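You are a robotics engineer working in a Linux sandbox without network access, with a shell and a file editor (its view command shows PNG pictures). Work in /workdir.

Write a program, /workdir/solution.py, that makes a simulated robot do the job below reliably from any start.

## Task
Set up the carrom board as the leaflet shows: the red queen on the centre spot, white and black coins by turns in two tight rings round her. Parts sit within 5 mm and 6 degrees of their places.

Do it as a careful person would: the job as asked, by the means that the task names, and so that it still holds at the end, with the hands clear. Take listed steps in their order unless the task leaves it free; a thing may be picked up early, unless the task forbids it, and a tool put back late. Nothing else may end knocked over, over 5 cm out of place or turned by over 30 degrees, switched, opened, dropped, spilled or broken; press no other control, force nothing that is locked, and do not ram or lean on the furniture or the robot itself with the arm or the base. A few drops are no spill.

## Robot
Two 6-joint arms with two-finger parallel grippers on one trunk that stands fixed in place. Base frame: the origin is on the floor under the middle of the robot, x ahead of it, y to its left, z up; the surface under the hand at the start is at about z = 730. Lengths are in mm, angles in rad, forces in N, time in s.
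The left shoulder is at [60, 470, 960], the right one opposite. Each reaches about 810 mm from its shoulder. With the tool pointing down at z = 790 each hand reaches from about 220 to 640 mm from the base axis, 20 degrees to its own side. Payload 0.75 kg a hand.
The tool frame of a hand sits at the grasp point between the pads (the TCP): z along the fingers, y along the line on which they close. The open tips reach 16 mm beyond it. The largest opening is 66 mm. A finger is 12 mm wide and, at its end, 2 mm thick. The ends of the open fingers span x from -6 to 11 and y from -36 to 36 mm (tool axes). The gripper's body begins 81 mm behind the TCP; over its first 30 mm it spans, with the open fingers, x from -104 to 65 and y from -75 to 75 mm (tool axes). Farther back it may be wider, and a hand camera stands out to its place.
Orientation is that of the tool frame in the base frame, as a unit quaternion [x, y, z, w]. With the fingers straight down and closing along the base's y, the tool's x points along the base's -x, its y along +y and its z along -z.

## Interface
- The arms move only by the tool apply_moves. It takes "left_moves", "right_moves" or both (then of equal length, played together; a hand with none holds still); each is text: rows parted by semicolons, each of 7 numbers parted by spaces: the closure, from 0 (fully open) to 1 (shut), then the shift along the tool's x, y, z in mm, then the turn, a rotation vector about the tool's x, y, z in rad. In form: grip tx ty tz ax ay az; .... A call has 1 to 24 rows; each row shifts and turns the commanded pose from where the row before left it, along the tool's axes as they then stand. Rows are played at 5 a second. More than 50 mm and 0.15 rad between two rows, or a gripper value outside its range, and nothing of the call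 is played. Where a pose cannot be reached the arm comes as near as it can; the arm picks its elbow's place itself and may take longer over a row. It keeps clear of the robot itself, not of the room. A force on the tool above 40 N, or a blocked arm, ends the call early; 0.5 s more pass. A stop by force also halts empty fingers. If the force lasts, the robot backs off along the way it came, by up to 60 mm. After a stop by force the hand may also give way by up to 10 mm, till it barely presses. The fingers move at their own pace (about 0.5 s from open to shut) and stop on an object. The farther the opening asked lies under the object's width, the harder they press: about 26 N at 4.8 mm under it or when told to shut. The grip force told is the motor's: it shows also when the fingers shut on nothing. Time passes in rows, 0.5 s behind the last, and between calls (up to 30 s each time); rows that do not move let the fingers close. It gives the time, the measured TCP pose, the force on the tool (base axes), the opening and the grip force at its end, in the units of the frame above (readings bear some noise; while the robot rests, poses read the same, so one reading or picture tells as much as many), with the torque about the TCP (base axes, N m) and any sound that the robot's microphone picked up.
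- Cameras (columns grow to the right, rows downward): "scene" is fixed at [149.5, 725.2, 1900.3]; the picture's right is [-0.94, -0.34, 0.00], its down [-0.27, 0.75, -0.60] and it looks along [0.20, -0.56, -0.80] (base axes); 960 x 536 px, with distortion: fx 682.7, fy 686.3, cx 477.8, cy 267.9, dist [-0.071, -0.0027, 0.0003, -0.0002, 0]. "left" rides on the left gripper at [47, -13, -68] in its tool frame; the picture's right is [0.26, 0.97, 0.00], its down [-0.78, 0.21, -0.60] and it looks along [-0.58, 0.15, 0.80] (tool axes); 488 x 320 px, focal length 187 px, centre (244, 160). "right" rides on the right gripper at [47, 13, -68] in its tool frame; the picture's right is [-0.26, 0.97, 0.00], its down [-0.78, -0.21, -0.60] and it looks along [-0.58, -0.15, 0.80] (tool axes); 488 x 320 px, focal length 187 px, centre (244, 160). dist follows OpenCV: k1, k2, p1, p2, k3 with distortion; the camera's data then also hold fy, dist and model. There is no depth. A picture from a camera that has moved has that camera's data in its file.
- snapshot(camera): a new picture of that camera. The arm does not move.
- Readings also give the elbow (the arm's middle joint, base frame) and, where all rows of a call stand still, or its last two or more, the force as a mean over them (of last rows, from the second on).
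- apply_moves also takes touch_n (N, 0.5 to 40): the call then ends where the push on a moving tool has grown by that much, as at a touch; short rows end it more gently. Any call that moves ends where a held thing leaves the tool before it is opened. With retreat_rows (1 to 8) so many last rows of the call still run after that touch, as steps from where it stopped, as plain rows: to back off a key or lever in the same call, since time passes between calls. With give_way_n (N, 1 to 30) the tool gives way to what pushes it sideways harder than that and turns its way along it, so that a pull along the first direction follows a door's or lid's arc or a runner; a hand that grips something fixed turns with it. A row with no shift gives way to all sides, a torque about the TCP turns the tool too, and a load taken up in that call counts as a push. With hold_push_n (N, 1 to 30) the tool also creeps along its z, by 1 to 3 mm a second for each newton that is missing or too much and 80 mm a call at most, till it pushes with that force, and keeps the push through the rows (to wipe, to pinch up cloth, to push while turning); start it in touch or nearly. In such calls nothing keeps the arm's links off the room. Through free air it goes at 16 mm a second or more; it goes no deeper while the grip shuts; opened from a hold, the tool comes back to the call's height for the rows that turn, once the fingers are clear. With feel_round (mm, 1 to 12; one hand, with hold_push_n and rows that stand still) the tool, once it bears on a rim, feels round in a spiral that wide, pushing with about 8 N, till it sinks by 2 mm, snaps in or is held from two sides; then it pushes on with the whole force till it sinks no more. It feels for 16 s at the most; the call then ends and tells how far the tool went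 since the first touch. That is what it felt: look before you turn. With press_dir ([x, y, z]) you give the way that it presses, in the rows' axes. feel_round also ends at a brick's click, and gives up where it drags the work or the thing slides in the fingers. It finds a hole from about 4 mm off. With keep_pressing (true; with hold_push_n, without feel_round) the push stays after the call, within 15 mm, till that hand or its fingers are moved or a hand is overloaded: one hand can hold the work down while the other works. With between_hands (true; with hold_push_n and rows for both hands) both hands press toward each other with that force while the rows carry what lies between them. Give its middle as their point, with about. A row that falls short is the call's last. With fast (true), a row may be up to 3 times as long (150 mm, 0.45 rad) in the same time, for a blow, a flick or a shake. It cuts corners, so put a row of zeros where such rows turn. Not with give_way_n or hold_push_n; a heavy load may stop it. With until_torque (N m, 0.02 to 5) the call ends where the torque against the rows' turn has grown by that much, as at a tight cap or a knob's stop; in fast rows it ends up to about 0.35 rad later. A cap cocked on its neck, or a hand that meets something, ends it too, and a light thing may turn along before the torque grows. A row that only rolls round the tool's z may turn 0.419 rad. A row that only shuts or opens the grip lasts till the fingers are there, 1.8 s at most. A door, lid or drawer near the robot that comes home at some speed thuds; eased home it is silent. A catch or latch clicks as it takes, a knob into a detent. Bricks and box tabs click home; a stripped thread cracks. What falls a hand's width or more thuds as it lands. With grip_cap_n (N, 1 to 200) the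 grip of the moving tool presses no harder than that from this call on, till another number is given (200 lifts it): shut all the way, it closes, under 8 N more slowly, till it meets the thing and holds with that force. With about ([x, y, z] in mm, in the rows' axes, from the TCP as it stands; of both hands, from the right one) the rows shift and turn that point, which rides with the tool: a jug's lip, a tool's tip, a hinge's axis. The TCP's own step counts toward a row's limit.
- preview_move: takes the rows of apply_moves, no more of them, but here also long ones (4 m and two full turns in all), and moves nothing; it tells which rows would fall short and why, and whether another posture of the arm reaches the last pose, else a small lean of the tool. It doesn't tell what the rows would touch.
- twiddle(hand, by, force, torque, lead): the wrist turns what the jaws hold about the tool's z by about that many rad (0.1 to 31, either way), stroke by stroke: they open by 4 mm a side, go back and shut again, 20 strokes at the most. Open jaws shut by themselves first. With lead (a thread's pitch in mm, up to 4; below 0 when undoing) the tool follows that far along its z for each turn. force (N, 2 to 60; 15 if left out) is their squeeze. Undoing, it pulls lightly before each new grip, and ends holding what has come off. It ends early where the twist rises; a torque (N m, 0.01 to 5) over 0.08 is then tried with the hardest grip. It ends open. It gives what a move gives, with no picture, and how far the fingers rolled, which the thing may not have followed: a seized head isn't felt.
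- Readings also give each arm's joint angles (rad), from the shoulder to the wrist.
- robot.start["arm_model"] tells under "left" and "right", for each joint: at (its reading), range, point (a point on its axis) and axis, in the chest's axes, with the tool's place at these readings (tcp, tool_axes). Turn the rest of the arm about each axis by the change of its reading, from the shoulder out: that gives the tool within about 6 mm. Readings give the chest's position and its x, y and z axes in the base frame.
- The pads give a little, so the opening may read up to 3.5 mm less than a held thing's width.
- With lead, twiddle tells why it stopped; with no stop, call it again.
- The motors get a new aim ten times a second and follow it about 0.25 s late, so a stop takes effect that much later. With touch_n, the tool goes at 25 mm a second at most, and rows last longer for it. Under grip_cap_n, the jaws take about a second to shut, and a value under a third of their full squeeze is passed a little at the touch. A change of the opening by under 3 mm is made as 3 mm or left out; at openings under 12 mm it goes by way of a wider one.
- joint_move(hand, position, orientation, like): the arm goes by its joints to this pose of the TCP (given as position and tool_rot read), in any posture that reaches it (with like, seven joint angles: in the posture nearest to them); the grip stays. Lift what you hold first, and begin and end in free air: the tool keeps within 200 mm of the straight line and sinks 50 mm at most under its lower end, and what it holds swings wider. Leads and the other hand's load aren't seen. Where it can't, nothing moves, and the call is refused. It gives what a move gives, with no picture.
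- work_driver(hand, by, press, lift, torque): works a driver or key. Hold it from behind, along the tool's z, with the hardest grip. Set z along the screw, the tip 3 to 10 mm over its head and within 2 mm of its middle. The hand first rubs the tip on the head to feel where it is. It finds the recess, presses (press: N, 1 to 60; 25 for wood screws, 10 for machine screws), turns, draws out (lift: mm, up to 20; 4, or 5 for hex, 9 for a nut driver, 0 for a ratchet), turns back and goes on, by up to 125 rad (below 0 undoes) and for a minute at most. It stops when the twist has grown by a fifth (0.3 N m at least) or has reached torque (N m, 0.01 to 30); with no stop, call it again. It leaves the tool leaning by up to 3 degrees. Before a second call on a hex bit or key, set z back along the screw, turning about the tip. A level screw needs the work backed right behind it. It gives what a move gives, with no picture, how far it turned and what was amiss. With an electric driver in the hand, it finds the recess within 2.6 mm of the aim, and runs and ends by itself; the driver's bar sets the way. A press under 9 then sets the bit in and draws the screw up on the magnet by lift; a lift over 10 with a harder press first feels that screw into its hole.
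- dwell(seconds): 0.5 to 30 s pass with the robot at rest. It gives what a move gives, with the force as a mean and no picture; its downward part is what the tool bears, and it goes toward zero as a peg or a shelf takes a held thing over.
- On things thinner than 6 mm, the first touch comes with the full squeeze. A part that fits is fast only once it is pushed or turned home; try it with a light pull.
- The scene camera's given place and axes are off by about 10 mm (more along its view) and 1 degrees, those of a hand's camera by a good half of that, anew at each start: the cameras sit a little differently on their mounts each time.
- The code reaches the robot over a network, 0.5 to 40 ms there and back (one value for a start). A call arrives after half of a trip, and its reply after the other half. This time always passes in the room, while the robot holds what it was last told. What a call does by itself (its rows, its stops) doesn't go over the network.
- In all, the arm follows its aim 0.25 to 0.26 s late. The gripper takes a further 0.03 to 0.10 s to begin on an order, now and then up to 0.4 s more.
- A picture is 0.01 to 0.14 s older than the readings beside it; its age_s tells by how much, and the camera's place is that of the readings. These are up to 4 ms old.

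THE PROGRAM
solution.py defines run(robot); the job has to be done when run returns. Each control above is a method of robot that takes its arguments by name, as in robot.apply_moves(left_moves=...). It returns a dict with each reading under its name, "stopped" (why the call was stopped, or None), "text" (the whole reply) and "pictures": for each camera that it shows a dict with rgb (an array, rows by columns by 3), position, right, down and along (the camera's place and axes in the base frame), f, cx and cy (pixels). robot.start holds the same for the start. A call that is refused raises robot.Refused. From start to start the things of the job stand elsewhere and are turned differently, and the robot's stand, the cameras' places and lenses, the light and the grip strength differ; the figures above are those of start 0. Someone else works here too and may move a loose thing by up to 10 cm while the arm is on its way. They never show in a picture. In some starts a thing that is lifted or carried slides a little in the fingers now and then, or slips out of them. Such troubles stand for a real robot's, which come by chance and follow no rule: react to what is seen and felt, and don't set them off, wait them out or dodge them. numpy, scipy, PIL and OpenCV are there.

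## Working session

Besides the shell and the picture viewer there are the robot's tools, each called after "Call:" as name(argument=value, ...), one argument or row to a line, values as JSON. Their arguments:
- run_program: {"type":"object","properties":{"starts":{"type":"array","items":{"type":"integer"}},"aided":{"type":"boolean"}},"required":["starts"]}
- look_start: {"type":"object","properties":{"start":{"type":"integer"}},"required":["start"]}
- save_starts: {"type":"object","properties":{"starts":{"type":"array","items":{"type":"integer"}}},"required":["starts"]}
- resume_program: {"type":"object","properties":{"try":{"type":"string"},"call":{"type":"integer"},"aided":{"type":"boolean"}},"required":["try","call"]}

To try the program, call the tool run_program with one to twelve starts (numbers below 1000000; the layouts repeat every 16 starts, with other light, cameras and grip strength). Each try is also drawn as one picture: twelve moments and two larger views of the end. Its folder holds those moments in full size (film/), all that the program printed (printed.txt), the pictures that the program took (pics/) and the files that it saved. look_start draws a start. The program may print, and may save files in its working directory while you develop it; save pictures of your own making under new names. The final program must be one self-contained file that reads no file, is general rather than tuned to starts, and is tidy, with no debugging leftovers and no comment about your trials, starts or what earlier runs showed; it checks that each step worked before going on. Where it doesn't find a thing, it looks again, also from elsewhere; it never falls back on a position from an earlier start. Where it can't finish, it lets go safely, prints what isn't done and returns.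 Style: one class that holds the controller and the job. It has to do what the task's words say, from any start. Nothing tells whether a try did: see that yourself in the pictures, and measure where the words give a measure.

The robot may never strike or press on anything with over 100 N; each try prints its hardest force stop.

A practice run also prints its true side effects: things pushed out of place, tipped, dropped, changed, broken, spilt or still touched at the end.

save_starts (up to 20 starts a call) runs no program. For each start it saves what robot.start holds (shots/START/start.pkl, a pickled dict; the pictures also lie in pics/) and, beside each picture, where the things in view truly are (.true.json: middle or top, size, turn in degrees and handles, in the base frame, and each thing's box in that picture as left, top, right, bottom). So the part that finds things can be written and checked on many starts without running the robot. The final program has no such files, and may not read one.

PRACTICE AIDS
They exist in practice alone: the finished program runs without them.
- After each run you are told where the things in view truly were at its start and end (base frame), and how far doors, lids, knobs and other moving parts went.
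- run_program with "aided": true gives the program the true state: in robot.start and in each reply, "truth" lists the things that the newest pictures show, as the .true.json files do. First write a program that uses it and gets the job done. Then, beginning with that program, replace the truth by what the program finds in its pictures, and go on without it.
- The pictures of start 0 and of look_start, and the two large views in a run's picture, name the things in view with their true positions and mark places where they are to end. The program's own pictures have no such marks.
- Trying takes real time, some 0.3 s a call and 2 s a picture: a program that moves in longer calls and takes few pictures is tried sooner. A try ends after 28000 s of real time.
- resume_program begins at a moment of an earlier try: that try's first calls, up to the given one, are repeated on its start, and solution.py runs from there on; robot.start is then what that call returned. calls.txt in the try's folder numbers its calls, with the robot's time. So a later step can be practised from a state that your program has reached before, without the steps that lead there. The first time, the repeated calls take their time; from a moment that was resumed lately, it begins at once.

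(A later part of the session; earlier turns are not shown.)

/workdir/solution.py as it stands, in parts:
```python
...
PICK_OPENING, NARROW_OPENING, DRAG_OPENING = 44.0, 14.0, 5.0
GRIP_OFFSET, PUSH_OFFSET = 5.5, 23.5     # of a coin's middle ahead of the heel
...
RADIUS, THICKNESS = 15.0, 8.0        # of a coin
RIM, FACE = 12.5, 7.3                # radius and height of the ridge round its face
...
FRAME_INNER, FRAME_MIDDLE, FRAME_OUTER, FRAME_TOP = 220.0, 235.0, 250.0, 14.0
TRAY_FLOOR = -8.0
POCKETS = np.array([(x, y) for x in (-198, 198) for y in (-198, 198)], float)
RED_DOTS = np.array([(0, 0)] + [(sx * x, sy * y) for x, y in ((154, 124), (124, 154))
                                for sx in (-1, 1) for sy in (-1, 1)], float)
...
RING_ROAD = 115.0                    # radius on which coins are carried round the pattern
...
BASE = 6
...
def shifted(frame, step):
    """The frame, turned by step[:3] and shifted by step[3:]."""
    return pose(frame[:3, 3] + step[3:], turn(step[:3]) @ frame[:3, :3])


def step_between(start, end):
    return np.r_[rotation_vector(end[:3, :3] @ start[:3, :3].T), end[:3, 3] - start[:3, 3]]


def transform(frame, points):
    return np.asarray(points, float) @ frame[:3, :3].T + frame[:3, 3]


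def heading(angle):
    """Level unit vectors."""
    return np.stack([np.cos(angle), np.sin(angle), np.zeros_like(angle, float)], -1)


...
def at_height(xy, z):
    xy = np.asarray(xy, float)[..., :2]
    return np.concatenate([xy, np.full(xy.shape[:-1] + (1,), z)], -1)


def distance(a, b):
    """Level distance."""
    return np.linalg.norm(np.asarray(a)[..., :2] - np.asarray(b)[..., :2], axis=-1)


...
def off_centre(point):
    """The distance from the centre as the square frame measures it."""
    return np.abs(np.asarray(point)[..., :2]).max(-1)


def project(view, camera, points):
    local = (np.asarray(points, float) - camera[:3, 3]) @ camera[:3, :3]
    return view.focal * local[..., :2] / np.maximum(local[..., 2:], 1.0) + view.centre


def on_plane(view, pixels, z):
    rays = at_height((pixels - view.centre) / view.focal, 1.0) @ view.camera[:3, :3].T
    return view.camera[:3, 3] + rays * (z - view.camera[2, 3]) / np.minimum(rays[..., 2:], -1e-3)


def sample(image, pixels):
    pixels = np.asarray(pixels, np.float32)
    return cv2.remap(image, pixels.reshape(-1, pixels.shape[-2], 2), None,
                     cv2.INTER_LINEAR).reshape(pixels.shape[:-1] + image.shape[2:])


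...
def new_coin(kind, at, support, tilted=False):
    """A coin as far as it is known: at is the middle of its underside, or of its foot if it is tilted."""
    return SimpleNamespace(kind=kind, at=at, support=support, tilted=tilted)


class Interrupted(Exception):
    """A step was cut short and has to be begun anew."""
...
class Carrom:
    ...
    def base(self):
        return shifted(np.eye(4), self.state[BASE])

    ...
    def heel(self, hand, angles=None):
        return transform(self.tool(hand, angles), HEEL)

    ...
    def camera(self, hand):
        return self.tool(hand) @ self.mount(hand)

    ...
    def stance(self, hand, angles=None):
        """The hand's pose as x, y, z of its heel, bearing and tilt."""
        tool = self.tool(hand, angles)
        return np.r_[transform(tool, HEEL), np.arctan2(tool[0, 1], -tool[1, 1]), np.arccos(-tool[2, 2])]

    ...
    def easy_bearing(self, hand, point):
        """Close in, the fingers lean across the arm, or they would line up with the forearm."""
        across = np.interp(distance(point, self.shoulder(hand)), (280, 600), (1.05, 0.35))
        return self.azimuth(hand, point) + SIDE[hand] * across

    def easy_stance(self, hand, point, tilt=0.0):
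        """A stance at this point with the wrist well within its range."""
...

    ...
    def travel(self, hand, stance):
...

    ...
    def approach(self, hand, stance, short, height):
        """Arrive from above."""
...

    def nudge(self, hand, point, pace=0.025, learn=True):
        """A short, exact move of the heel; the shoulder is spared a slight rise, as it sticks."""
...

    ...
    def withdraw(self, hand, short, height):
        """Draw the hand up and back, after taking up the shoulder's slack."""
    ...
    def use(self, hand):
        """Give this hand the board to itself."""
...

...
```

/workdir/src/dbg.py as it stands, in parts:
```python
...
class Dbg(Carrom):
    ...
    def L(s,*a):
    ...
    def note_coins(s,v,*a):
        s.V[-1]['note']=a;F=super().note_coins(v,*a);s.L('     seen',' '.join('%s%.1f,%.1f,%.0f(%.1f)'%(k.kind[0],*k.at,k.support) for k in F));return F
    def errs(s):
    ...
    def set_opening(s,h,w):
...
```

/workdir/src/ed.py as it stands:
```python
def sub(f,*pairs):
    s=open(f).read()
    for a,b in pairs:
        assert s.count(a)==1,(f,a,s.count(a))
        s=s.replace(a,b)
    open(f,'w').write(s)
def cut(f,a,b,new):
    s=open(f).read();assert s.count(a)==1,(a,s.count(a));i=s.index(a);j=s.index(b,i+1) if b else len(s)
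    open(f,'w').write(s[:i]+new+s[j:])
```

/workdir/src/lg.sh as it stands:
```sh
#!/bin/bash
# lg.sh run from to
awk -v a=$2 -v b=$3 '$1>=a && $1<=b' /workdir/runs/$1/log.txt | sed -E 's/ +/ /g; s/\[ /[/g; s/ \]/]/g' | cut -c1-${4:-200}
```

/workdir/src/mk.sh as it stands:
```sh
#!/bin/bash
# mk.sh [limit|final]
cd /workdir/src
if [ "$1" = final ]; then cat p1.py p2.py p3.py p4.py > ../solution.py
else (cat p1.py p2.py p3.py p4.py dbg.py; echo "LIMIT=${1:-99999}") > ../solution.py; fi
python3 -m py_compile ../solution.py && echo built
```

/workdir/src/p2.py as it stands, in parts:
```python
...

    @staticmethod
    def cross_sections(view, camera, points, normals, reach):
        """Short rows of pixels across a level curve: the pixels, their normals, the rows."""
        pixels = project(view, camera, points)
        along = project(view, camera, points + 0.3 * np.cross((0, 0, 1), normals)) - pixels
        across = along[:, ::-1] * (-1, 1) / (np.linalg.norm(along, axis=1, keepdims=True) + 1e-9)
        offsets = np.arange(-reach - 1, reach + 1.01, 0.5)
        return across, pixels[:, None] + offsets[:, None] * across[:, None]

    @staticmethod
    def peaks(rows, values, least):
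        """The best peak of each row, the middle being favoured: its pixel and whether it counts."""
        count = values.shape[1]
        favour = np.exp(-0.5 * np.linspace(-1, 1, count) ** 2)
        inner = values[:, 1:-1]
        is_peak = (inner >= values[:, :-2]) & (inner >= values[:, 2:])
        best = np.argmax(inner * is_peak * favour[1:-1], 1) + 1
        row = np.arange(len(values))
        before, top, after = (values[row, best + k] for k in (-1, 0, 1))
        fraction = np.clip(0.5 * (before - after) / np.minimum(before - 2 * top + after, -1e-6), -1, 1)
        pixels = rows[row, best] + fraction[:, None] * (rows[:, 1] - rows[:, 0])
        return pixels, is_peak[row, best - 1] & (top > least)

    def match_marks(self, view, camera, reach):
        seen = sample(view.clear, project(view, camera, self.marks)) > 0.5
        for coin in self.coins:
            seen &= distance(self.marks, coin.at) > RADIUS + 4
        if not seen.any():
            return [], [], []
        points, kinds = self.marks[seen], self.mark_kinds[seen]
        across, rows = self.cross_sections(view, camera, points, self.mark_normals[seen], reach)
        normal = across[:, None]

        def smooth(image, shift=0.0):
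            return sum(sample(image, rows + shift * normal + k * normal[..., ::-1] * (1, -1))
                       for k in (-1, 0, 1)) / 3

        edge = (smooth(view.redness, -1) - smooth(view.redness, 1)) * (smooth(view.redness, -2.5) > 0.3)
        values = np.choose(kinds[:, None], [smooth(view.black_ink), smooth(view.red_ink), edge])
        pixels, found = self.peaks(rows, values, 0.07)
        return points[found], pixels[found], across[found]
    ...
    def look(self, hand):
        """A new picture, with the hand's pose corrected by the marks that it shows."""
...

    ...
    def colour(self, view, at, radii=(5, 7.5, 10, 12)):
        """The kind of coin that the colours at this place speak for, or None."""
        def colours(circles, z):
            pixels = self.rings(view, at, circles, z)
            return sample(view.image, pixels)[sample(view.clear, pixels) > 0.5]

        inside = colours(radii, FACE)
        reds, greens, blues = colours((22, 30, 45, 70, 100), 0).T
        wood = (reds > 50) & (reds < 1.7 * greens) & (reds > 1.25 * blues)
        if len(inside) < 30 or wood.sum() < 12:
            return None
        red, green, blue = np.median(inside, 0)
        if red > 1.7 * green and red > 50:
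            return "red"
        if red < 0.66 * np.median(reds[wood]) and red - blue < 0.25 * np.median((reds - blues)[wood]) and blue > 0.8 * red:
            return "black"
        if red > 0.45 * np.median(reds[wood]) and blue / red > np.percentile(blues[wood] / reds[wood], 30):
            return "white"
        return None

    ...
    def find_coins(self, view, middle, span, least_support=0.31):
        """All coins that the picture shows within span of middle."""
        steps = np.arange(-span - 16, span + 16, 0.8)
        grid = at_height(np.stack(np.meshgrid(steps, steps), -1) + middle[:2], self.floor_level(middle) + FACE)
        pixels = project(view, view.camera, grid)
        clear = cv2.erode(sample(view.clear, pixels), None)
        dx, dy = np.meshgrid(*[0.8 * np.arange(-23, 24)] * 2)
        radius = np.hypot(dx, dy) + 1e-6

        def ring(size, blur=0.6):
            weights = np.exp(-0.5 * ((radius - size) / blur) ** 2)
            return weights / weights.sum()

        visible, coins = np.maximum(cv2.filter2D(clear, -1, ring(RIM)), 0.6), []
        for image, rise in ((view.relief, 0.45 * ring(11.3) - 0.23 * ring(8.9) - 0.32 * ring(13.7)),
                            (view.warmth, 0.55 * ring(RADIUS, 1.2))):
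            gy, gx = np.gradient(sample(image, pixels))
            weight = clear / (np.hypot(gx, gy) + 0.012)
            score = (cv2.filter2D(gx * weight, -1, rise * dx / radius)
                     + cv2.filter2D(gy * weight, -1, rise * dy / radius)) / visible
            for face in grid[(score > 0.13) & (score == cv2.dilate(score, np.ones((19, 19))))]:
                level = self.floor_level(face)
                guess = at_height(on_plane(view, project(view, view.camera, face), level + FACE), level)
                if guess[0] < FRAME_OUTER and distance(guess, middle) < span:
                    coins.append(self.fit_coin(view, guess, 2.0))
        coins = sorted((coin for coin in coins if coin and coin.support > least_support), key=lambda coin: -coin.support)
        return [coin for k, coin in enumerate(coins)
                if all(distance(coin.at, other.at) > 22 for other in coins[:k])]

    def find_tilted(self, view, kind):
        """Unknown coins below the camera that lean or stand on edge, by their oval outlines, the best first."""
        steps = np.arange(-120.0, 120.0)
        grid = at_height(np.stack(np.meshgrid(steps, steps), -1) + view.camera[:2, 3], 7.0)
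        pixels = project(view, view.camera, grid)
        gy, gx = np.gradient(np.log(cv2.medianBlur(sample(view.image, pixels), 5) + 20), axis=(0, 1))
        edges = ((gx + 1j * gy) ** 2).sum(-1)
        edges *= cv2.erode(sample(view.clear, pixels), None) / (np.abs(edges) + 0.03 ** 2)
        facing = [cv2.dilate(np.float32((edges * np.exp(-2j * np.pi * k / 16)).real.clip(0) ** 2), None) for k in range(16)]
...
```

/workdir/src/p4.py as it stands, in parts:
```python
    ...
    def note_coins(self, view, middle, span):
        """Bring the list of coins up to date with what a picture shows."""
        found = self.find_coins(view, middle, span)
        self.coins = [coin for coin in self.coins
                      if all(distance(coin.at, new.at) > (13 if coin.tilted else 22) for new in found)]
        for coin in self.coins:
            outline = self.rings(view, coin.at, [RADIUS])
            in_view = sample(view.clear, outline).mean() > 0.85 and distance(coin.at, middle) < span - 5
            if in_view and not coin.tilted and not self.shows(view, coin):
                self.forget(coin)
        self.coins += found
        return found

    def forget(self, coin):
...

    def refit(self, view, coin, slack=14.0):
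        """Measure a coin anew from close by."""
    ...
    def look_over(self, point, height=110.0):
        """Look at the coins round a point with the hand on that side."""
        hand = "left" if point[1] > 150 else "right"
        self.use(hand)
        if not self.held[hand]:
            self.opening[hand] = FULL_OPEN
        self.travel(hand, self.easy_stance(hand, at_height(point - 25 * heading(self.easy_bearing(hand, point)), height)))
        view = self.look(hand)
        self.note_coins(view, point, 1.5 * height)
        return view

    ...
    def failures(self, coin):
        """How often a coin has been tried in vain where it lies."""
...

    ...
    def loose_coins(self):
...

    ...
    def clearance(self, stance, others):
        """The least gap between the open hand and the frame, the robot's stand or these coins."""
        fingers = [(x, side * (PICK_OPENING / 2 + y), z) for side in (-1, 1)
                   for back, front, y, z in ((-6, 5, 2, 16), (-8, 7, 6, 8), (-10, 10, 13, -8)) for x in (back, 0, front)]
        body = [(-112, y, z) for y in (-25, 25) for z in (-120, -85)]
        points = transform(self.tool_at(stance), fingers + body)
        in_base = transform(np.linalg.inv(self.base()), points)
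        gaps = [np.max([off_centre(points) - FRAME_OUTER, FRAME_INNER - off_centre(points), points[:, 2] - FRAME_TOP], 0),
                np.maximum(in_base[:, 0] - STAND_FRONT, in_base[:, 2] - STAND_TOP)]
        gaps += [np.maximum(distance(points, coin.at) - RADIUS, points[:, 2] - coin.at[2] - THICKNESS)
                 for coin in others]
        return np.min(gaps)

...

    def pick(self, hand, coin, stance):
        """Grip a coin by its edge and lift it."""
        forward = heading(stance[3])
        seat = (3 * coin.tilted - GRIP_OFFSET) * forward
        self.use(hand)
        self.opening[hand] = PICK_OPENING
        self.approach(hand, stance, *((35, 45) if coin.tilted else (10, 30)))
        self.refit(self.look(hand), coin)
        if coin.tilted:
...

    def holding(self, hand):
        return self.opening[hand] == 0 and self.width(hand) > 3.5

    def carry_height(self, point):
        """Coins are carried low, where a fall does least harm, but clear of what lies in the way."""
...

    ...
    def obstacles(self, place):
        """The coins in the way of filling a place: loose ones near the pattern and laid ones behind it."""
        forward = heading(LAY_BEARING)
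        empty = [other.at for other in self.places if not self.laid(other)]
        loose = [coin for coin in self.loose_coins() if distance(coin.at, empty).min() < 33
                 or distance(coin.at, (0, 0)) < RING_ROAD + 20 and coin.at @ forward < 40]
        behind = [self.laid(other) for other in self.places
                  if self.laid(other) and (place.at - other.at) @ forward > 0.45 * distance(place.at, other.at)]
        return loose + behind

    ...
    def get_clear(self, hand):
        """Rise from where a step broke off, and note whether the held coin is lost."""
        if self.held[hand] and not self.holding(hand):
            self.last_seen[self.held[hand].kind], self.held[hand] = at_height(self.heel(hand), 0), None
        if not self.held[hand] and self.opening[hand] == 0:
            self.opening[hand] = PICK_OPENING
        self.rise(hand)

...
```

```bash
cd /workdir/src && cat > e.py <<'EOF'
from ed import *
sub('p2.py',
('''        red, green, blue = np.median(inside, 0)
        if red > 1.7 * green and red > 50:
            return "red"
        if red < 0.66 * np.median(reds[wood]) and red - blue < 0.25 * np.median((reds - blues)[wood]) and blue > 0.8 * red:
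            return "black"
        if red > 0.45 * np.median(reds[wood]) and blue / red > np.percentile(blues[wood] / reds[wood], 30):
            return "white"
''','''        (red, green, blue), reds, blues = np.median(inside, 0), reds[wood], blues[wood]
        if red > 1.7 * green and red > 50:
            return "red"
        if red < 0.66 * np.median(reds) and red - blue < 0.25 * np.median(reds - blues) and blue > 0.8 * red:
            return "black"
        if red > 0.45 * np.median(reds) and blue / red > np.percentile(blues / reds, 30):
            return "white"
'''),
('''        coins = sorted((coin for coin in coins if coin and coin.support > least_support), key=lambda coin: -coin.support)
''','''        coins = [coin for coin in coins if coin and coin.support > least_support]
        coins.sort(key=lambda coin: -coin.support)
'''))
cut('p2.py','    def find_tilted(',None,'''    @staticmethod
    def oval_scores(image, clear):
        """For each pixel of a view from above, at 1 mm a pixel: how well edges outline a tilted coin round it."""
        gy, gx = np.gradient(np.log(cv2.medianBlur(image, 5) + 20), axis=(0, 1))
        edges = ((gx + 1j * gy) ** 2).sum(-1)
        edges *= cv2.erode(clear, None) / (np.abs(edges) + 0.03 ** 2)
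        facing = [cv2.dilate(np.float32((edges * np.exp(-2j * np.pi * k / 16)).real.clip(0) ** 2), None)
                  for k in range(16)]
        rim, scores = np.exp(2j * np.pi * np.arange(32) / 32), np.zeros(edges.shape)
        for width in (6.0, 8.5, 11.0, 13.0, 15.0):
            for axis in np.exp(1j * np.pi * np.arange(12) / 12):
                points = axis * (15.5 * rim.real + 1j * width * rim.imag)
                normals = np.angle(axis * (width * rim.real + 15.5j * rim.imag)) * 16 / np.pi
                hits = np.array([np.roll(facing[round(normal) % 16], (-round(point.imag), -round(point.real)), (0, 1))
                                 for point, normal in zip(points, normals)])
                quarters = np.roll(hits, 4, 0).reshape(4, 8, *scores.shape).mean(1)
                scores = np.maximum(scores, (quarters.mean(0) + quarters.min(0)) / 2)
        return scores

    def find_tilted(self, view, kind):
        """Coins below the camera that lean or stand on edge, the best first; their feet are clear of the frame."""
        steps, eye = np.arange(-120.0, 120.0), view.camera[:3, 3]
        grid = at_height(np.stack(np.meshgrid(steps, steps), -1) + eye[:2], 7.0)
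        pixels = project(view, view.camera, grid)
        scores = self.oval_scores(sample(view.image, pixels), sample(view.clear, pixels))
        scores *= distance(grid, eye) < min(100.0, 0.75 * eye[2])
        coins = []
        for row, column in np.argwhere((scores > 0.6) & (scores == cv2.dilate(scores, np.ones((25, 25))))):
            inside = off_centre(grid[row, column]) < FRAME_MIDDLE
            middle = on_plane(view, pixels[row, column], 13.0 if inside else 1.0)
            out = off_centre(middle)
            foot = at_height(middle * (min(out, FRAME_INNER - 11) if inside else max(out, FRAME_OUTER + 11)) / out,
                             0.0 if inside else TRAY_FLOOR)
            of_the_board = (distance(middle, POCKETS).min() < 15
                            or (kind == "red" and distance(middle, RED_DOTS).min() < 12))
            known = any(distance(coin.at, foot) < 13 for coin in self.coins if not coin.tilted)
            if self.colour(view, middle - (0, 0, FACE), (1.5, 3, 4.5)) == kind and not of_the_board and not known:
                coins.append(new_coin(kind, foot, scores[row, column], True))
        return sorted(coins, key=lambda coin: -coin.support)

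''')
sub('p4.py',
('''        self.travel(hand, self.easy_stance(hand, at_height(point - 25 * heading(self.easy_bearing(hand, point)), height)))
''','''        heel = at_height(point - 25 * heading(self.easy_bearing(hand, point)), height)
        self.travel(hand, self.easy_stance(hand, heel))
'''),
('''        fingers = [(x, side * (PICK_OPENING / 2 + y), z) for side in (-1, 1)
                   for back, front, y, z in ((-6, 5, 2, 16), (-8, 7, 6, 8), (-10, 10, 13, -8)) for x in (back, 0, front)]
''','''        sections = (-6, 5, 2, 16), (-8, 7, 6, 8), (-10, 10, 13, -8)
        fingers = [(x, side * (PICK_OPENING / 2 + y), z) for side in (-1, 1)
                   for back, front, y, z in sections for x in (back, 0, front)]
'''),
('''        gaps = [np.max([off_centre(points) - FRAME_OUTER, FRAME_INNER - off_centre(points), points[:, 2] - FRAME_TOP], 0),
''','''        out = off_centre(points)
        gaps = [np.max([out - FRAME_OUTER, FRAME_INNER - out, points[:, 2] - FRAME_TOP], 0),
'''),
('''        loose = [coin for coin in self.loose_coins() if distance(coin.at, empty).min() < 33
                 or distance(coin.at, (0, 0)) < RING_ROAD + 20 and coin.at @ forward < 40]
''','''        loose = [coin for coin in self.loose_coins() if distance(coin.at, empty).min() < 33
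                 or (distance(coin.at, (0, 0)) < RING_ROAD + 20 and coin.at @ forward < 40)]
'''),
('''        self.coins += found
        return found
''','''        self.coins += found
'''),
('"""Rise from where','"""Rise from where'),
)
cut('p4.py','    def pick(','    def holding(','''    def straddle(self, hand, coin, stance):
        """Bring the open fingers down round a coin; whether they got there."""
        forward = heading(stance[3])
        seat = (3 * coin.tilted - GRIP_OFFSET) * forward
        self.opening[hand] = PICK_OPENING
        self.approach(hand, stance, *((35, 45) if coin.tilted else (10, 30)))
        self.refit(self.look(hand), coin)
        if coin.tilted:
            self.approach(hand, np.r_[coin.at + seat, stance[3:]], 3, 32)
            self.look(hand)
        self.nudge(hand, coin.at + seat - (1 if coin.tilted else 5) * forward + (0, 0, 11))
        for attempt in range(5):
            view = self.look(hand)
            if not coin.tilted:
                self.refit(view, coin)
            miss = coin.at + seat - self.heel(hand)
            if (abs(miss @ forward) < 2.3 and distance(miss, (0, 0)) < 3.2 and miss[2] > -1.8) or attempt == 4:
                break
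            self.nudge(hand, self.heel(hand) + miss - 0.2 * (miss @ forward) * forward - (0, 0, 1), 0.02, learn=False)
        return distance(miss, (0, 0)) < 5 and miss[2] > -4

    def pick(self, hand, coin, stance):
        """Grip a coin and lift it; one that is tilted or was missed before is tried from wherever the fingers get."""
        self.use(hand)
        if not self.straddle(hand, coin, stance) and not coin.tilted and self.failures(coin) < 3:
            raise Interrupted(f"the fingers did not get down round a {coin.kind} coin")
        self.set_opening(hand, 0.0)
        across_edge, across_faces = 24 < self.width(hand) < 31.5, 5 < self.width(hand) < 8.5
        if not across_edge and not across_faces:
            self.set_opening(hand, PICK_OPENING)
            raise Interrupted(f"the fingers missed a {coin.kind} coin")
        self.forget(coin)
        self.tried = [at for at in self.tried if distance(at, coin.at) > RADIUS]
        self.held[hand] = SimpleNamespace(kind=coin.kind, tilted=coin.tilted or across_faces, tilt=stance[4])
        self.withdraw(hand, 4, self.carry_height(coin.at) - min(coin.at[2], self.heel(hand)[2]))

''')
sub('dbg.py',("F=super().note_coins(v,*a);s.L('     seen',' '.join('%s%.1f,%.1f,%.0f(%.1f)'%(k.kind[0],*k.at,k.support) for k in F));return F",
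"old=list(s.coins);super().note_coins(v,*a);F=[c for c in s.coins if not any(c is o for o in old)];s.L('     seen',' '.join('%s%.1f,%.1f,%.0f(%.1f)'%(k.kind[0],*k.at,k.support) for k in F))"))
EOF
python3 e.py; ./mk.sh final; awk 'length>120{print FILENAME": "FNR": "length}' p[1-4].py; ./lg.sh 020_start13 651 676 150 | grep -v seen | tail -22
cat > x_move.py <<'EOF'

class Exp(Dbg):
    count_carry=0
    def shove(s):
        rng=np.random.default_rng(s.robot.n)
        old=s.base();size=[8,25,60,90][s.count_carry%4];a=rng.uniform(0,7)
        move=shifted(np.eye(4),np.r_[0,0,rng.uniform(-1,1)*size/500,size*heading(a)])
        s.state[BASE]=step_between(np.eye(4),move@old)
        for c in s.coins:
            if off_centre(c.at)>FRAME_OUTER: c.at=transform(move,c.at)
        s.L('SHOVE',size);s.ev.append('SHOVE%d:%d'%(s.robot.n,size))
    def pick(s,h,coin,st):
        if off_centre(coin.at)>FRAME_OUTER:
            s.n_off=getattr(s,'n_off',0)+1
        super().pick(h,coin,st)
        if off_centre(coin.at)>FRAME_OUTER and s.n_off in (3,6,9,12):
            s.shove();s.count_carry+=1
Dbg=Exp
EOF
./mk.sh 2000 && cat x_move.py >> ../solution.py
```

```text
built
658 look 0 heel [-167.5 -279.6 -3.2] [72.4 19.3] corr [0. 0. 0.]
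658 coin [-170.6 -271.6 -7.8] rel [6.6 5.4 -4.7] sup 0.49
659 drive r 1 goal [-172.4 -277.1 -8.8] err [4.6 -1.2 5.1] dq [10 18 0 0 0 0] lag [12 21 0 9 4 -10]
660 look 0 heel [-167.7 -278.3 -3.8] [72.4 19.2] corr [0. 0. 0.]
660 coin [-171.5 -271.4 -8.] rel [5.4 5.6 -4.3] sup 0.42
661 drive r 1 goal [-173.2 -276.6 -9.] err [5.1 -1.5 5.3] dq [7 16 3 0 0 0] lag [17 24 11 10 2 -5]
662 look 0 heel [-168.1 -278.1 -3.8] [72.7 19.3] corr [0. 0. 0.]
662 coin [-170.4 -274.3 -5.1] rel [3. 3.4 -1.4] sup 0.48
663 drive r 1 goal [-172. -279. -6.1] err [4.1 0.3 2.4] dq [-1 5 6 0 0 0] lag [2 23 16 9 2 2]
664 look 0 heel [-167.8 -278.7 -3.7] [72.9 19.3] corr [0. 0. 0.]
664 coin [-170. -274.7 -4.2] rel [3.1 3.3 -0.5] sup 0.46
665 opening r 0.0 7.2 33.0
666 drive r 8 goal [-166.8 -283.1 28.5] err [-0.5 -0. 0.3] dq [-12 -133 62 0 0 0] lag [0 -33 6 14 1 -8]
666 ASIDE right
668 drive r 26 goal [-137.9 79. 10.] err [-0.1 -1.5 -1.9] dq [776 586 -1086 -635 352 1343] lag [5 -4 -17 1 4 6]
669 look 1 heel [-138.7 77.3 7.] [77.2 17.3] corr [-0.7 -0.2 -1.]
671 opening r 44.0 44.2 0.0
673 drive r 8 goal [-146. 64.6 51.9] err [-6. -5.2 -7.5] dq [-14 -72 0 0 106 0] lag [-2 -50 -7 2 4 1]
674 look 1 heel [-152.5 59.3 43.4] [78.2 13.9] corr [-0.5 -0. -0.9]
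674 RECOVER
675 drive r 8 goal [-152.5 59.3 48.4] err [0.4 0.3 -0.6] dq [0 -10 0 0 8 0] lag [1 -51 -7 3 8 -1]
676 drive r 5 goal [-156.4 34.6 110.] err [-1.4 -1.3 -1.5] dq [-25 -233 210 20 -84 -129] lag [-3 -46 0 11 2 -7]
built
```

Call:
run_program(
  starts=[14,15,9,2,22,24],
  aided=true,
)

```text
start 14: the program ran to its end; ended at 1121 s after 857 calls; force stops 0; side effects: none; picture: runs/021_start14/film.png
truly, at the start (base frame, mm): carrom board middle [538.0, -97.0, 744.0], turned -90.0 degrees; red queen middle [535.0, 307.0, 740.0], turned -7.0 degrees; white carrom coin middle [328.0, 270.0, 740.0], turned -7.0 degrees; white carrom coin middle [378.0, 268.0, 740.0], turned -7.0 degrees; white carrom coin middle [430.0, 260.0, 740.0], turned -7.0 degrees; white carrom coin middle [478.0, 256.0, 740.0], turned -7.0 degrees; white carrom coin middle [530.0, 247.0, 740.0], turned -7.0 degrees; white carrom coin middle [336.0, 331.0, 740.0], turned -7.0 degrees; white carrom coin middle [388.0, 324.0, 740.0], turned -7.0 degrees; white carrom coin middle [436.0, 317.0, 740.0], turned -7.0 degrees; white carrom coin middle [487.0, 314.0, 740.0], turned -7.0 degrees; black carrom coin middle [323.0, -498.0, 740.0], turned -1.0 degrees; black carrom coin middle [377.0, -496.0, 740.0], turned -1.0 degrees; black carrom coin middle [427.0, -497.0, 740.0], turned -1.0 degrees; black carrom coin middle [327.0, -440.0, 740.0], turned -1.0 degrees; black carrom coin middle [374.0, -436.0, 740.0], turned -1.0 degrees
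truly, at the end (base frame, mm): carrom board middle [538.0, -97.0, 744.0], turned -90.0 degrees; red queen middle [538.0, -97.0, 748.0], turned -46.0 degrees; white carrom coin middle [509.0, -151.0, 748.0], turned -10.0 degrees; white carrom coin middle [569.0, -42.0, 748.0], turned -43.0 degrees; white carrom coin middle [570.0, -151.0, 748.0], turned -22.0 degrees; white carrom coin middle [524.0, -124.0, 748.0], turned -22.0 degrees; white carrom coin middle [570.0, -96.0, 748.0], turned -41.0 degrees; white carrom coin middle [601.0, -98.0, 748.0], turned -42.0 degrees; black carrom coin middle [539.0, -151.0, 748.0], turned 12.0 degrees; black carrom coin middle [555.0, -70.0, 748.0], turned 13.0 degrees; black carrom coin middle [584.0, -124.0, 748.0], turned 13.0 degrees; black carrom coin middle [586.0, -71.0, 748.0], turned 24.0 degrees; black carrom coin middle [554.0, -124.0, 748.0], turned -6.0 degrees; black carrom coin middle [540.0, -43.0, 748.0], turned 9.0 degrees; white coin tray middle [434.0, 289.0, 737.0], turned -7.0 degrees; black coin tray middle [426.0, -467.0, 737.0], turned -1.0 degrees
Beginning anew: the board is not where it was.
Beginning anew: the board is not where it was.
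Beginning anew: the board is not where it was.
Beginning anew: the board is not where it was.
The board is set up; no coin is more than 2.2 mm off.
calls 857 real 761 err w2.2 b1.0 b1.4 b1.5 w1.3 w0.5 w1.3 w2.0 r0.5 b0.6 b0.4 b0.8 b0.7 w1.1 w1.9 w0.7 b0.6 b0.2 w0.7 | search49 search52 SHOVE132:8 recover134 SHOVE229:25 recover232 search250 SHOVE405:60 recover408 search425 SHOVE549:90 recover551 search576

start 15: the program ran to its end; ended at 1196 s after 927 calls; force stops 1, the hardest at 40 N; side effects: none; picture: runs/021_start15/film.png
truly, at the start (base frame, mm): carrom board middle [540.0, -90.0, 744.0], turned -91.0 degrees; red queen middle [537.0, 311.0, 740.0], turned -2.0 degrees; white carrom coin middle [335.0, 254.0, 740.0], turned -2.0 degrees; white carrom coin middle [385.0, 256.0, 740.0], turned -2.0 degrees; white carrom coin middle [438.0, 254.0, 740.0], turned -2.0 degrees; white carrom coin middle [485.0, 255.0, 740.0], turned -2.0 degrees; white carrom coin middle [538.0, 250.0, 740.0], turned -2.0 degrees; white carrom coin middle [337.0, 315.0, 740.0], turned -2.0 degrees; white carrom coin middle [389.0, 314.0, 740.0], turned -2.0 degrees; white carrom coin middle [437.0, 311.0, 740.0], turned -2.0 degrees; white carrom coin middle [488.0, 312.0, 740.0], turned -2.0 degrees; black carrom coin middle [339.0, -485.0, 740.0], turned -1.0 degrees; black carrom coin middle [393.0, -484.0, 740.0], turned -1.0 degrees; black carrom coin middle [443.0, -484.0, 740.0], turned -1.0 degrees; black carrom coin middle [491.0, -482.0, 740.0], turned -1.0 degrees; black carrom coin middle [540.0, -484.0, 740.0], turned -1.0 degrees
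truly, at the end (base frame, mm): carrom board middle [541.0, -88.0, 744.0], turned -91.0 degrees; white carrom coin middle [510.0, -141.0, 748.0], turned -9.0 degrees; white carrom coin middle [571.0, -89.0, 748.0], turned -24.0 degrees; white carrom coin middle [603.0, -88.0, 748.0], turned -42.0 degrees; white carrom coin middle [570.0, -141.0, 748.0], turned -9.0 degrees; black carrom coin middle [540.0, -141.0, 748.0], turned -32.0 degrees; black carrom coin middle [588.0, -62.0, 748.0], turned 32.0 degrees; black carrom coin middle [556.0, -115.0, 748.0], turned -9.0 degrees; black carrom coin middle [586.0, -116.0, 748.0], turned 7.0 degrees; white coin tray middle [437.0, 282.0, 737.0], turned -2.0 degrees; black coin tray middle [448.0, -454.0, 737.0], turned 0.0 degrees
Beginning anew: a black coin is no longer where it was seen.
Beginning anew: the board is not where it was.
Beginning anew: the board is not where it was.
Beginning anew: the board is not where it was.
Beginning anew: the right arm: stopped in row 1 (right hand): the force on the tool passed its limit at 40 N (the readings are from after the stop); the commanded pose is now the measured one.
Beginning anew: the board is not where it was.
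The board is set up; no coin is more than 1.6 mm off.
calls 927 real 814 err w0.8 b0.4 b0.6 b0.6 w1.6 w1.6 w0.7 w0.7 r0.3 b0.5 b1.2 b0.6 b1.0 w0.6 w0.9 w1.2 b1.0 b0.8 w1.2 | search49 search56 recover106 SHOVE119:8 recover122 SHOVE209:25 recover211 search230 SHOVE375:60 recover378 search398 recover514 SHOVE530:90 recover532 search548

start 9: the program ran to its end; ended at 1224 s after 943 calls; force stops 0; side effects: none; picture: runs/021_start9/film.png
truly, at the start (base frame, mm): carrom board middle [638.0, -97.0, 744.0], turned -90.0 degrees; red queen middle [665.0, 313.0, 740.0], turned -12.0 degrees; white carrom coin middle [455.0, 295.0, 740.0], turned -12.0 degrees; white carrom coin middle [505.0, 288.0, 740.0], turned -12.0 degrees; white carrom coin middle [556.0, 275.0, 740.0], turned -12.0 degrees; white carrom coin middle [603.0, 267.0, 740.0], turned -12.0 degrees; white carrom coin middle [654.0, 253.0, 740.0], turned -12.0 degrees; white carrom coin middle [469.0, 355.0, 740.0], turned -12.0 degrees; white carrom coin middle [519.0, 343.0, 740.0], turned -12.0 degrees; white carrom coin middle [566.0, 332.0, 740.0], turned -12.0 degrees; white carrom coin middle [617.0, 324.0, 740.0], turned -12.0 degrees; black carrom coin middle [452.0, -516.0, 740.0], turned 8.0 degrees; black carrom coin middle [506.0, -506.0, 740.0], turned 8.0 degrees; black carrom coin middle [555.0, -498.0, 740.0], turned 8.0 degrees; black carrom coin middle [602.0, -489.0, 740.0], turned 8.0 degrees; black carrom coin middle [652.0, -484.0, 740.0], turned 8.0 degrees
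truly, at the end (base frame, mm): carrom board middle [640.0, -95.0, 744.0], turned -90.0 degrees; white carrom coin middle [672.0, -150.0, 748.0], turned -20.0 degrees; white carrom coin middle [611.0, -149.0, 748.0], turned -24.0 degrees; white carrom coin middle [671.0, -96.0, 748.0], turned -52.0 degrees; white carrom coin middle [674.0, -39.0, 748.0], turned -64.0 degrees; white carrom coin middle [624.0, -122.0, 748.0], turned -37.0 degrees; white carrom coin middle [701.0, -96.0, 748.0], turned -64.0 degrees; black carrom coin middle [687.0, -68.0, 748.0], turned 31.0 degrees; black carrom coin middle [641.0, -149.0, 748.0], turned 21.0 degrees; black carrom coin middle [655.0, -122.0, 748.0], turned 22.0 degrees; black carrom coin middle [687.0, -123.0, 748.0], turned 22.0 degrees; white coin tray middle [558.0, 302.0, 737.0], turned -13.0 degrees; black coin tray middle [550.0, -468.0, 737.0], turned 9.0 degrees
Beginning anew: a black coin is no longer where it was seen.
Beginning anew: the board is not where it was.
Beginning anew: the board is not where it was.
Beginning anew: the board is not where it was.
Beginning anew: a red coin is no longer where it was seen.
Beginning anew: the board is not where it was.
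Not done: the white coin at [ 31.  53.] mm from the centre spot.
calls 943 real 830 err w5.0 b1.2 b0.1 b0.6 w0.3 w0.5 w0.8 w0.3 r1.0 b0.8 b0.8 b0.2 b0.7 w0.8 w1.0 w1.8 b0.6 b0.9 w1.8 | search49 search54 recover133 SHOVE209:8 recover212 recover222 SHOVE374:25 recover377 search396 recover470 SHOVE535:60 recover537 search552

start 2: the program ran to its end; ended at 2727 s after 2006 calls; force stops 0; side effects: carrom black8 is still touched; picture: runs/021_start2/film.png
truly, at the start (base frame, mm): carrom board middle [538.0, -147.0, 744.0], turned -90.0 degrees; red queen middle [546.0, 232.0, 740.0], turned -2.0 degrees; white carrom coin middle [344.0, 175.0, 740.0], turned -2.0 degrees; white carrom coin middle [394.0, 178.0, 740.0], turned -2.0 degrees; white carrom coin middle [447.0, 175.0, 740.0], turned -2.0 degrees; white carrom coin middle [494.0, 175.0, 740.0], turned -2.0 degrees; white carrom coin middle [547.0, 171.0, 740.0], turned -2.0 degrees; white carrom coin middle [346.0, 237.0, 740.0], turned -2.0 degrees; white carrom coin middle [398.0, 235.0, 740.0], turned -2.0 degrees; white carrom coin middle [446.0, 232.0, 740.0], turned -2.0 degrees; white carrom coin middle [498.0, 233.0, 740.0], turned -2.0 degrees; black carrom coin middle [328.0, -538.0, 740.0], turned 1.0 degrees; black carrom coin middle [383.0, -535.0, 740.0], turned 1.0 degrees; black carrom coin middle [433.0, -534.0, 740.0], turned 1.0 degrees; black carrom coin middle [481.0, -531.0, 740.0], turned 1.0 degrees; black carrom coin middle [530.0, -532.0, 740.0], turned 1.0 degrees
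truly, at the end (base frame, mm): carrom board middle [538.0, -147.0, 744.0], turned -90.0 degrees; red queen middle [545.0, 231.0, 740.0], turned -2.0 degrees; white carrom coin middle [343.0, 175.0, 740.0], turned -2.0 degrees; white carrom coin middle [393.0, 177.0, 740.0], turned -2.0 degrees; white carrom coin middle [486.0, -4.0, 748.0], turned -11.0 degrees; white carrom coin middle [442.0, -59.0, 748.0], turned -36.0 degrees; white carrom coin middle [569.0, -117.0, 748.0], turned -43.0 degrees; white carrom coin middle [346.0, 236.0, 740.0], turned -2.0 degrees; white carrom coin middle [397.0, 234.0, 740.0], turned -2.0 degrees; white carrom coin middle [530.0, -315.0, 748.0], turned -52.0 degrees; white carrom coin middle [379.0, -132.0, 748.0], turned -36.0 degrees; black carrom coin middle [329.0, -538.0, 740.0], turned 1.0 degrees; black carrom coin middle [383.0, -535.0, 740.0], turned 1.0 degrees; black carrom coin middle [400.0, -230.0, 748.0], turned 28.0 degrees; black carrom coin middle [533.0, -515.0, 740.0], turned 2.0 degrees; black carrom coin middle [437.0, -295.0, 748.0], turned 11.0 degrees
it was.
Beginning anew: the board is not where it was.
Beginning anew: the board is not where it was.
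Beginning anew: the board is not where it was.
calls 2006 real 2202 err w1.1 - - - - - - - - - - - - - - - - - - | search49 search52 recover127 SHOVE189:8 SHOVE319:25 recover321 recover331 recover341 recover351 recover361 recover371 recover381 recover389 search396 search416 drag424 drag466 recover521 recover528 recover535 recover542 recover549 recover556 recover563 recover570 recover577 recover584 recover591 recover598 recover605 recover612 recover619 recover626 recover633 recover640 recover647 recover653 drag659 drag685 recover719 recover726 recover733 recover740 recover747 recover751 drag756 recover786 recover793 recover800 recover807 recover814 recover821 recover828 recover832 recover847 recover854 recover861 recover868 recover875 recover882 recover889 recover896 recover903 recover910 recover917 recover924 recover931 recover938 recover945 recover952 recover959 recover966 recover973 recover980 recover987 recover994 recover1001 recover1008 recover1015 recover1022 recover1029 recover1036 recover1040 recover1055 recover1062 recover1069 recover1076 recover1083 recover1090 recover1097 recover1104 recover1111 recover1118 recover1125 recover1132 recover1139 recover1146 recover1153 recover1160 recover1167 recover1174 recover1181 recover1188 recover1195 recover1202 recover1209 recover1216 recover1222 drag1228 recover1268 recover1275 recover1282 recover1289 recover1296 recover1303 recover1310 recover1317 recover1324 recover1331 drag1342 recover1396 recover1403 recover1410 recover1417 recover1424 recover1431 drag1442 recover1483 recover1490 recover1497 recover1504 recover1511 recover1518 recover1525 recover1532 recover1539 recover1546 recover1553 recover1560 recover1567 recover1574 recover1581 recover1588 recover1595 recover1602 recover1608 recover1624 recover1631 recover1638 recover1645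 recover1652 recover1659 recover1666 recover1673 recover1680 recover1687 recover1694 recover1701 recover1703 recover1718 recover1735 recover1742 recover1749 recover1756 recover1763 recover1770 recover1777 recover1784 recover1791 recover1798 recover1805 recover1812 recover1819 recover1826 recover1833 recover1840 recover1847 recover1854 recover1861 recover1868 recover1875 recover1882 recover1889 recover1896 recover1903 recover1910 recover1917 recover1924 recover1931 recover1938 recover1945 recover1952 recover1959 recover1966 recover1973 recover1980 recover1987 recover1994 recover2001

start 22: the program ran to its end; ended at 1656 s after 1216 calls; force stops 0; side effects: none; picture: runs/021_start22/film.png
truly, at the start (base frame, mm): carrom board middle [590.0, -82.0, 744.0], turned -90.0 degrees; red queen middle [609.0, 306.0, 740.0], turned 0.0 degrees; white carrom coin middle [408.0, 244.0, 740.0], turned 0.0 degrees; white carrom coin middle [458.0, 248.0, 740.0], turned 0.0 degrees; white carrom coin middle [511.0, 246.0, 740.0], turned 0.0 degrees; white carrom coin middle [558.0, 249.0, 740.0], turned 0.0 degrees; white carrom coin middle [612.0, 246.0, 740.0], turned 0.0 degrees; white carrom coin middle [409.0, 305.0, 740.0], turned 0.0 degrees; white carrom coin middle [461.0, 305.0, 740.0], turned 0.0 degrees; white carrom coin middle [509.0, 304.0, 740.0], turned 0.0 degrees; white carrom coin middle [561.0, 307.0, 740.0], turned 0.0 degrees; black carrom coin middle [399.0, -514.0, 740.0], turned 8.0 degrees; black carrom coin middle [453.0, -504.0, 740.0], turned 8.0 degrees; black carrom coin middle [502.0, -496.0, 740.0], turned 8.0 degrees; black carrom coin middle [549.0, -487.0, 740.0], turned 8.0 degrees; black carrom coin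 middle [598.0, -482.0, 740.0], turned 8.0 degrees
truly, at the end (base frame, mm): carrom board middle [593.0, -80.0, 744.0], turned -90.0 degrees; red queen middle [593.0, -80.0, 748.0], turned -41.0 degrees; white carrom coin middle [623.0, -134.0, 748.0], turned -7.0 degrees; white carrom coin middle [577.0, -54.0, 748.0], turned -16.0 degrees; white carrom coin middle [562.0, -27.0, 748.0], turned 3.0 degrees; white carrom coin middle [563.0, -134.0, 748.0], turned 145.0 degrees; white carrom coin middle [624.0, -27.0, 748.0], turned -46.0 degrees; white carrom coin middle [532.0, -80.0, 748.0], turned -8.0 degrees; white carrom coin middle [578.0, -107.0, 748.0], turned -23.0 degrees; white carrom coin middle [624.0, -80.0, 748.0], turned -19.0 degrees; white carrom coin middle [657.0, -81.0, 748.0], turned -45.0 degrees; black carrom coin middle [608.0, -105.0, 748.0], turned 21.0 degrees; black carrom coin middle [546.0, -54.0, 748.0], turned 34.0 degrees; black carrom coin middle [641.0, -107.0, 748.0], turned 32.0 degrees; black carrom coin middle [594.0, -25.0, 748.0], turned 35.0 degrees; black carrom coin middle [641.0, -54.0, 748.0], turned 31.0 degrees
Beginning anew: the board is not where it was.
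Beginning anew: the board is not where it was.
Beginning anew: the board is not where it was.
Beginning anew: the board is not where it was.
Beginning anew: the board is not where it was.
Beginning anew: the board is not where it was.
Beginning anew: the board is not where it was.
Beginning anew: the board is not where it was.
Beginning anew: the board is not where it was.
Beginning anew: the board is not where it was.
Beginning anew: the board is not where it was.
Beginning anew: the board is not where it was.
Beginning anew: the board is not where it was.
Beginning anew: the board is not where it was.
Beginning anew: the board is not where it was.
Beginning anew: the board is not where it was.
Beginning anew: the board is not where it was.
Beginning anew: the board is not where it was.
Beginning anew: the board is not where it was.
Beginning anew: the board is not where it was.
Beginning anew: the board is not where it was.
Beginning anew: the board is not where it was.
Beginning anew: the board is not where it was.
Beginning anew: the board is not where it was.
Beginning anew: the board is not where it was.
Beginning anew: the left arm: stopped in row 11 (left hand): the held thing left the tool; the commanded pose is now the measured one.
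Beginning anew: the board is not where it was.
Beginning anew: a black coin is no longer where it was seen.
The board is set up; no coin is more than 2.9 mm off.
calls 1216 real 1185 err w0.3 b1.9 b1.9 b0.6 w2.9 w0.6 w1.0 w0.3 r0.6 b2.0 b0.4 b0.9 b1.1 w0.4 w0.7 w0.6 b1.1 b0.5 w0.8 | search49 search54 SHOVE134:8 recover137 recover145 SHOVE255:25 recover257 recover266 recover275 recover284 recover293 recover302 recover311 recover320 recover329 recover338 recover347 recover356 recover365 recover374 recover383 recover392 recover401 recover410 recover419 recover428 recover437 recover446 recover455 recover457 drag462 drag480 search510 drag548 drag572 SHOVE693:60 recover696 search714 drag847 drag865 recover893 search898

start 24: the program ran to its end; ended at 2260 s after 1478 calls; force stops 0; side effects: none; picture: runs/021_start24/film.png
truly, at the start (base frame, mm): carrom board middle [588.0, -147.0, 744.0], turned -90.0 degrees; red queen middle [594.0, 253.0, 740.0], turned -6.0 degrees; white carrom coin middle [388.0, 210.0, 740.0], turned -6.0 degrees; white carrom coin middle [438.0, 209.0, 740.0], turned -6.0 degrees; white carrom coin middle [491.0, 203.0, 740.0], turned -6.0 degrees; white carrom coin middle [538.0, 201.0, 740.0], turned -6.0 degrees; white carrom coin middle [591.0, 192.0, 740.0], turned -6.0 degrees; white carrom coin middle [395.0, 271.0, 740.0], turned -6.0 degrees; white carrom coin middle [446.0, 266.0, 740.0], turned -6.0 degrees; white carrom coin middle [494.0, 260.0, 740.0], turned -6.0 degrees; white carrom coin middle [546.0, 258.0, 740.0], turned -6.0 degrees; black carrom coin middle [373.0, -541.0, 740.0], turned 2.0 degrees; black carrom coin middle [428.0, -537.0, 740.0], turned 2.0 degrees; black carrom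 coin middle [478.0, -535.0, 740.0], turned 2.0 degrees; black carrom coin middle [526.0, -531.0, 740.0], turned 2.0 degrees; black carrom coin middle [575.0, -531.0, 740.0], turned 2.0 degrees
truly, at the end (base frame, mm): carrom board middle [589.0, -146.0, 744.0], turned -90.0 degrees; red queen middle [590.0, -146.0, 748.0], turned -41.0 degrees; white carrom coin middle [620.0, -199.0, 748.0], turned -9.0 degrees; white carrom coin middle [574.0, -121.0, 748.0], turned -22.0 degrees; white carrom coin middle [558.0, -92.0, 748.0], turned -23.0 degrees; white carrom coin middle [651.0, -146.0, 748.0], turned -39.0 degrees; white carrom coin middle [620.0, -93.0, 748.0], turned -39.0 degrees; white carrom coin middle [527.0, -146.0, 748.0], turned -14.0 degrees; white carrom coin middle [621.0, -147.0, 748.0], turned -24.0 degrees; white carrom coin middle [574.0, -172.0, 748.0], turned -24.0 degrees; white carrom coin middle [558.0, -201.0, 748.0], turned -38.0 degrees; black carrom coin middle [589.0, -199.0, 748.0], turned 24.0 degrees; black carrom coin middle [558.0, -146.0, 748.0], turned 24.0 degrees; black carrom coin middle [605.0, -120.0, 748.0], turned 28.0 degrees; black carrom coin middle [637.0, -119.0, 748.0], turned 36.0 degrees; black carrom coin middle [636.0, -172.0, 748.0], turned 38.0 degrees
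ning anew: the board is not where it was.
Beginning anew: the board is not where it was.
Beginning anew: the board is not where it was.
Beginning anew: the board is not where it was.
Beginning anew: the board is not where it was.
Beginning anew: the board is not where it was.
Beginning anew: the board is not where it was.
Beginning anew: the board is not where it was.
Beginning anew: the board is not where it was.
Beginning anew: the board is not where it was.
Beginning anew: the board is not where it was.
Beginning anew: the board is not where it was.
Beginning anew: the board is not where it was.
Beginning anew: the board is not where it was.
Beginning anew: the board is not where it was.
Beginning anew: the board is not where it was.
Beginning anew: the board is not where it was.
Beginning anew: the board is not where it was.
Beginning anew: the board is not where it was.
Beginning anew: the board is not where it was.
Beginning anew: the board is not where it was.
Beginning anew: the board is not where it was.
Beginning anew: the board is not where it was.
Beginning anew: the board is not where it was.
Beginning anew: the board is not where it was.
Beginning anew: the board is not where it was.
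Beginning anew: the board is not where it was.
Beginning anew: the board is not where it was.
Beginning anew: the board is not where it was.
Beginning anew: the board is not where it was.
Beginning anew: the board is not where it was.
Beginning anew: the board is not where it was.
Beginning anew: the board is not where it was.
Beginning anew: the board is not where it was.
The board is set up; no coin is more than 1.4 mm off.
calls 1478 real 1625 err w0.4 b1.4 b0.8 b0.7 w0.3 w0.9 w0.8 w1.1 r0.2 b1.0 b0.3 b1.0 b0.3 w0.6 w0.9 w0.1 b0.8 b1.3 w1.3 | search54 search57 recover99 search108 search110 drag137 SHOVE194:8 drag212 drag253 recover272 SHOVE288:25 recover290 recover300 recover310 recover320 recover330 recover340 recover350 recover360 recover370 recover380 recover390 recover400 recover410 recover420 recover430 recover440 recover450 recover460 recover470 recover480 recover490 recover500 recover510 recover520 recover530 recover540 recover550 recover560 recover570 recover580 recover590 recover600 recover610 recover620 recover630 recover640 recover650 recover660 recover670 recover680 recover690 recover700 recover710 recover720 recover730 recover740 recover750 recover760 search780 search817 drag838 SHOVE976:60 recover978 search998 SHOVE1141:90 recover1143 search1170
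```

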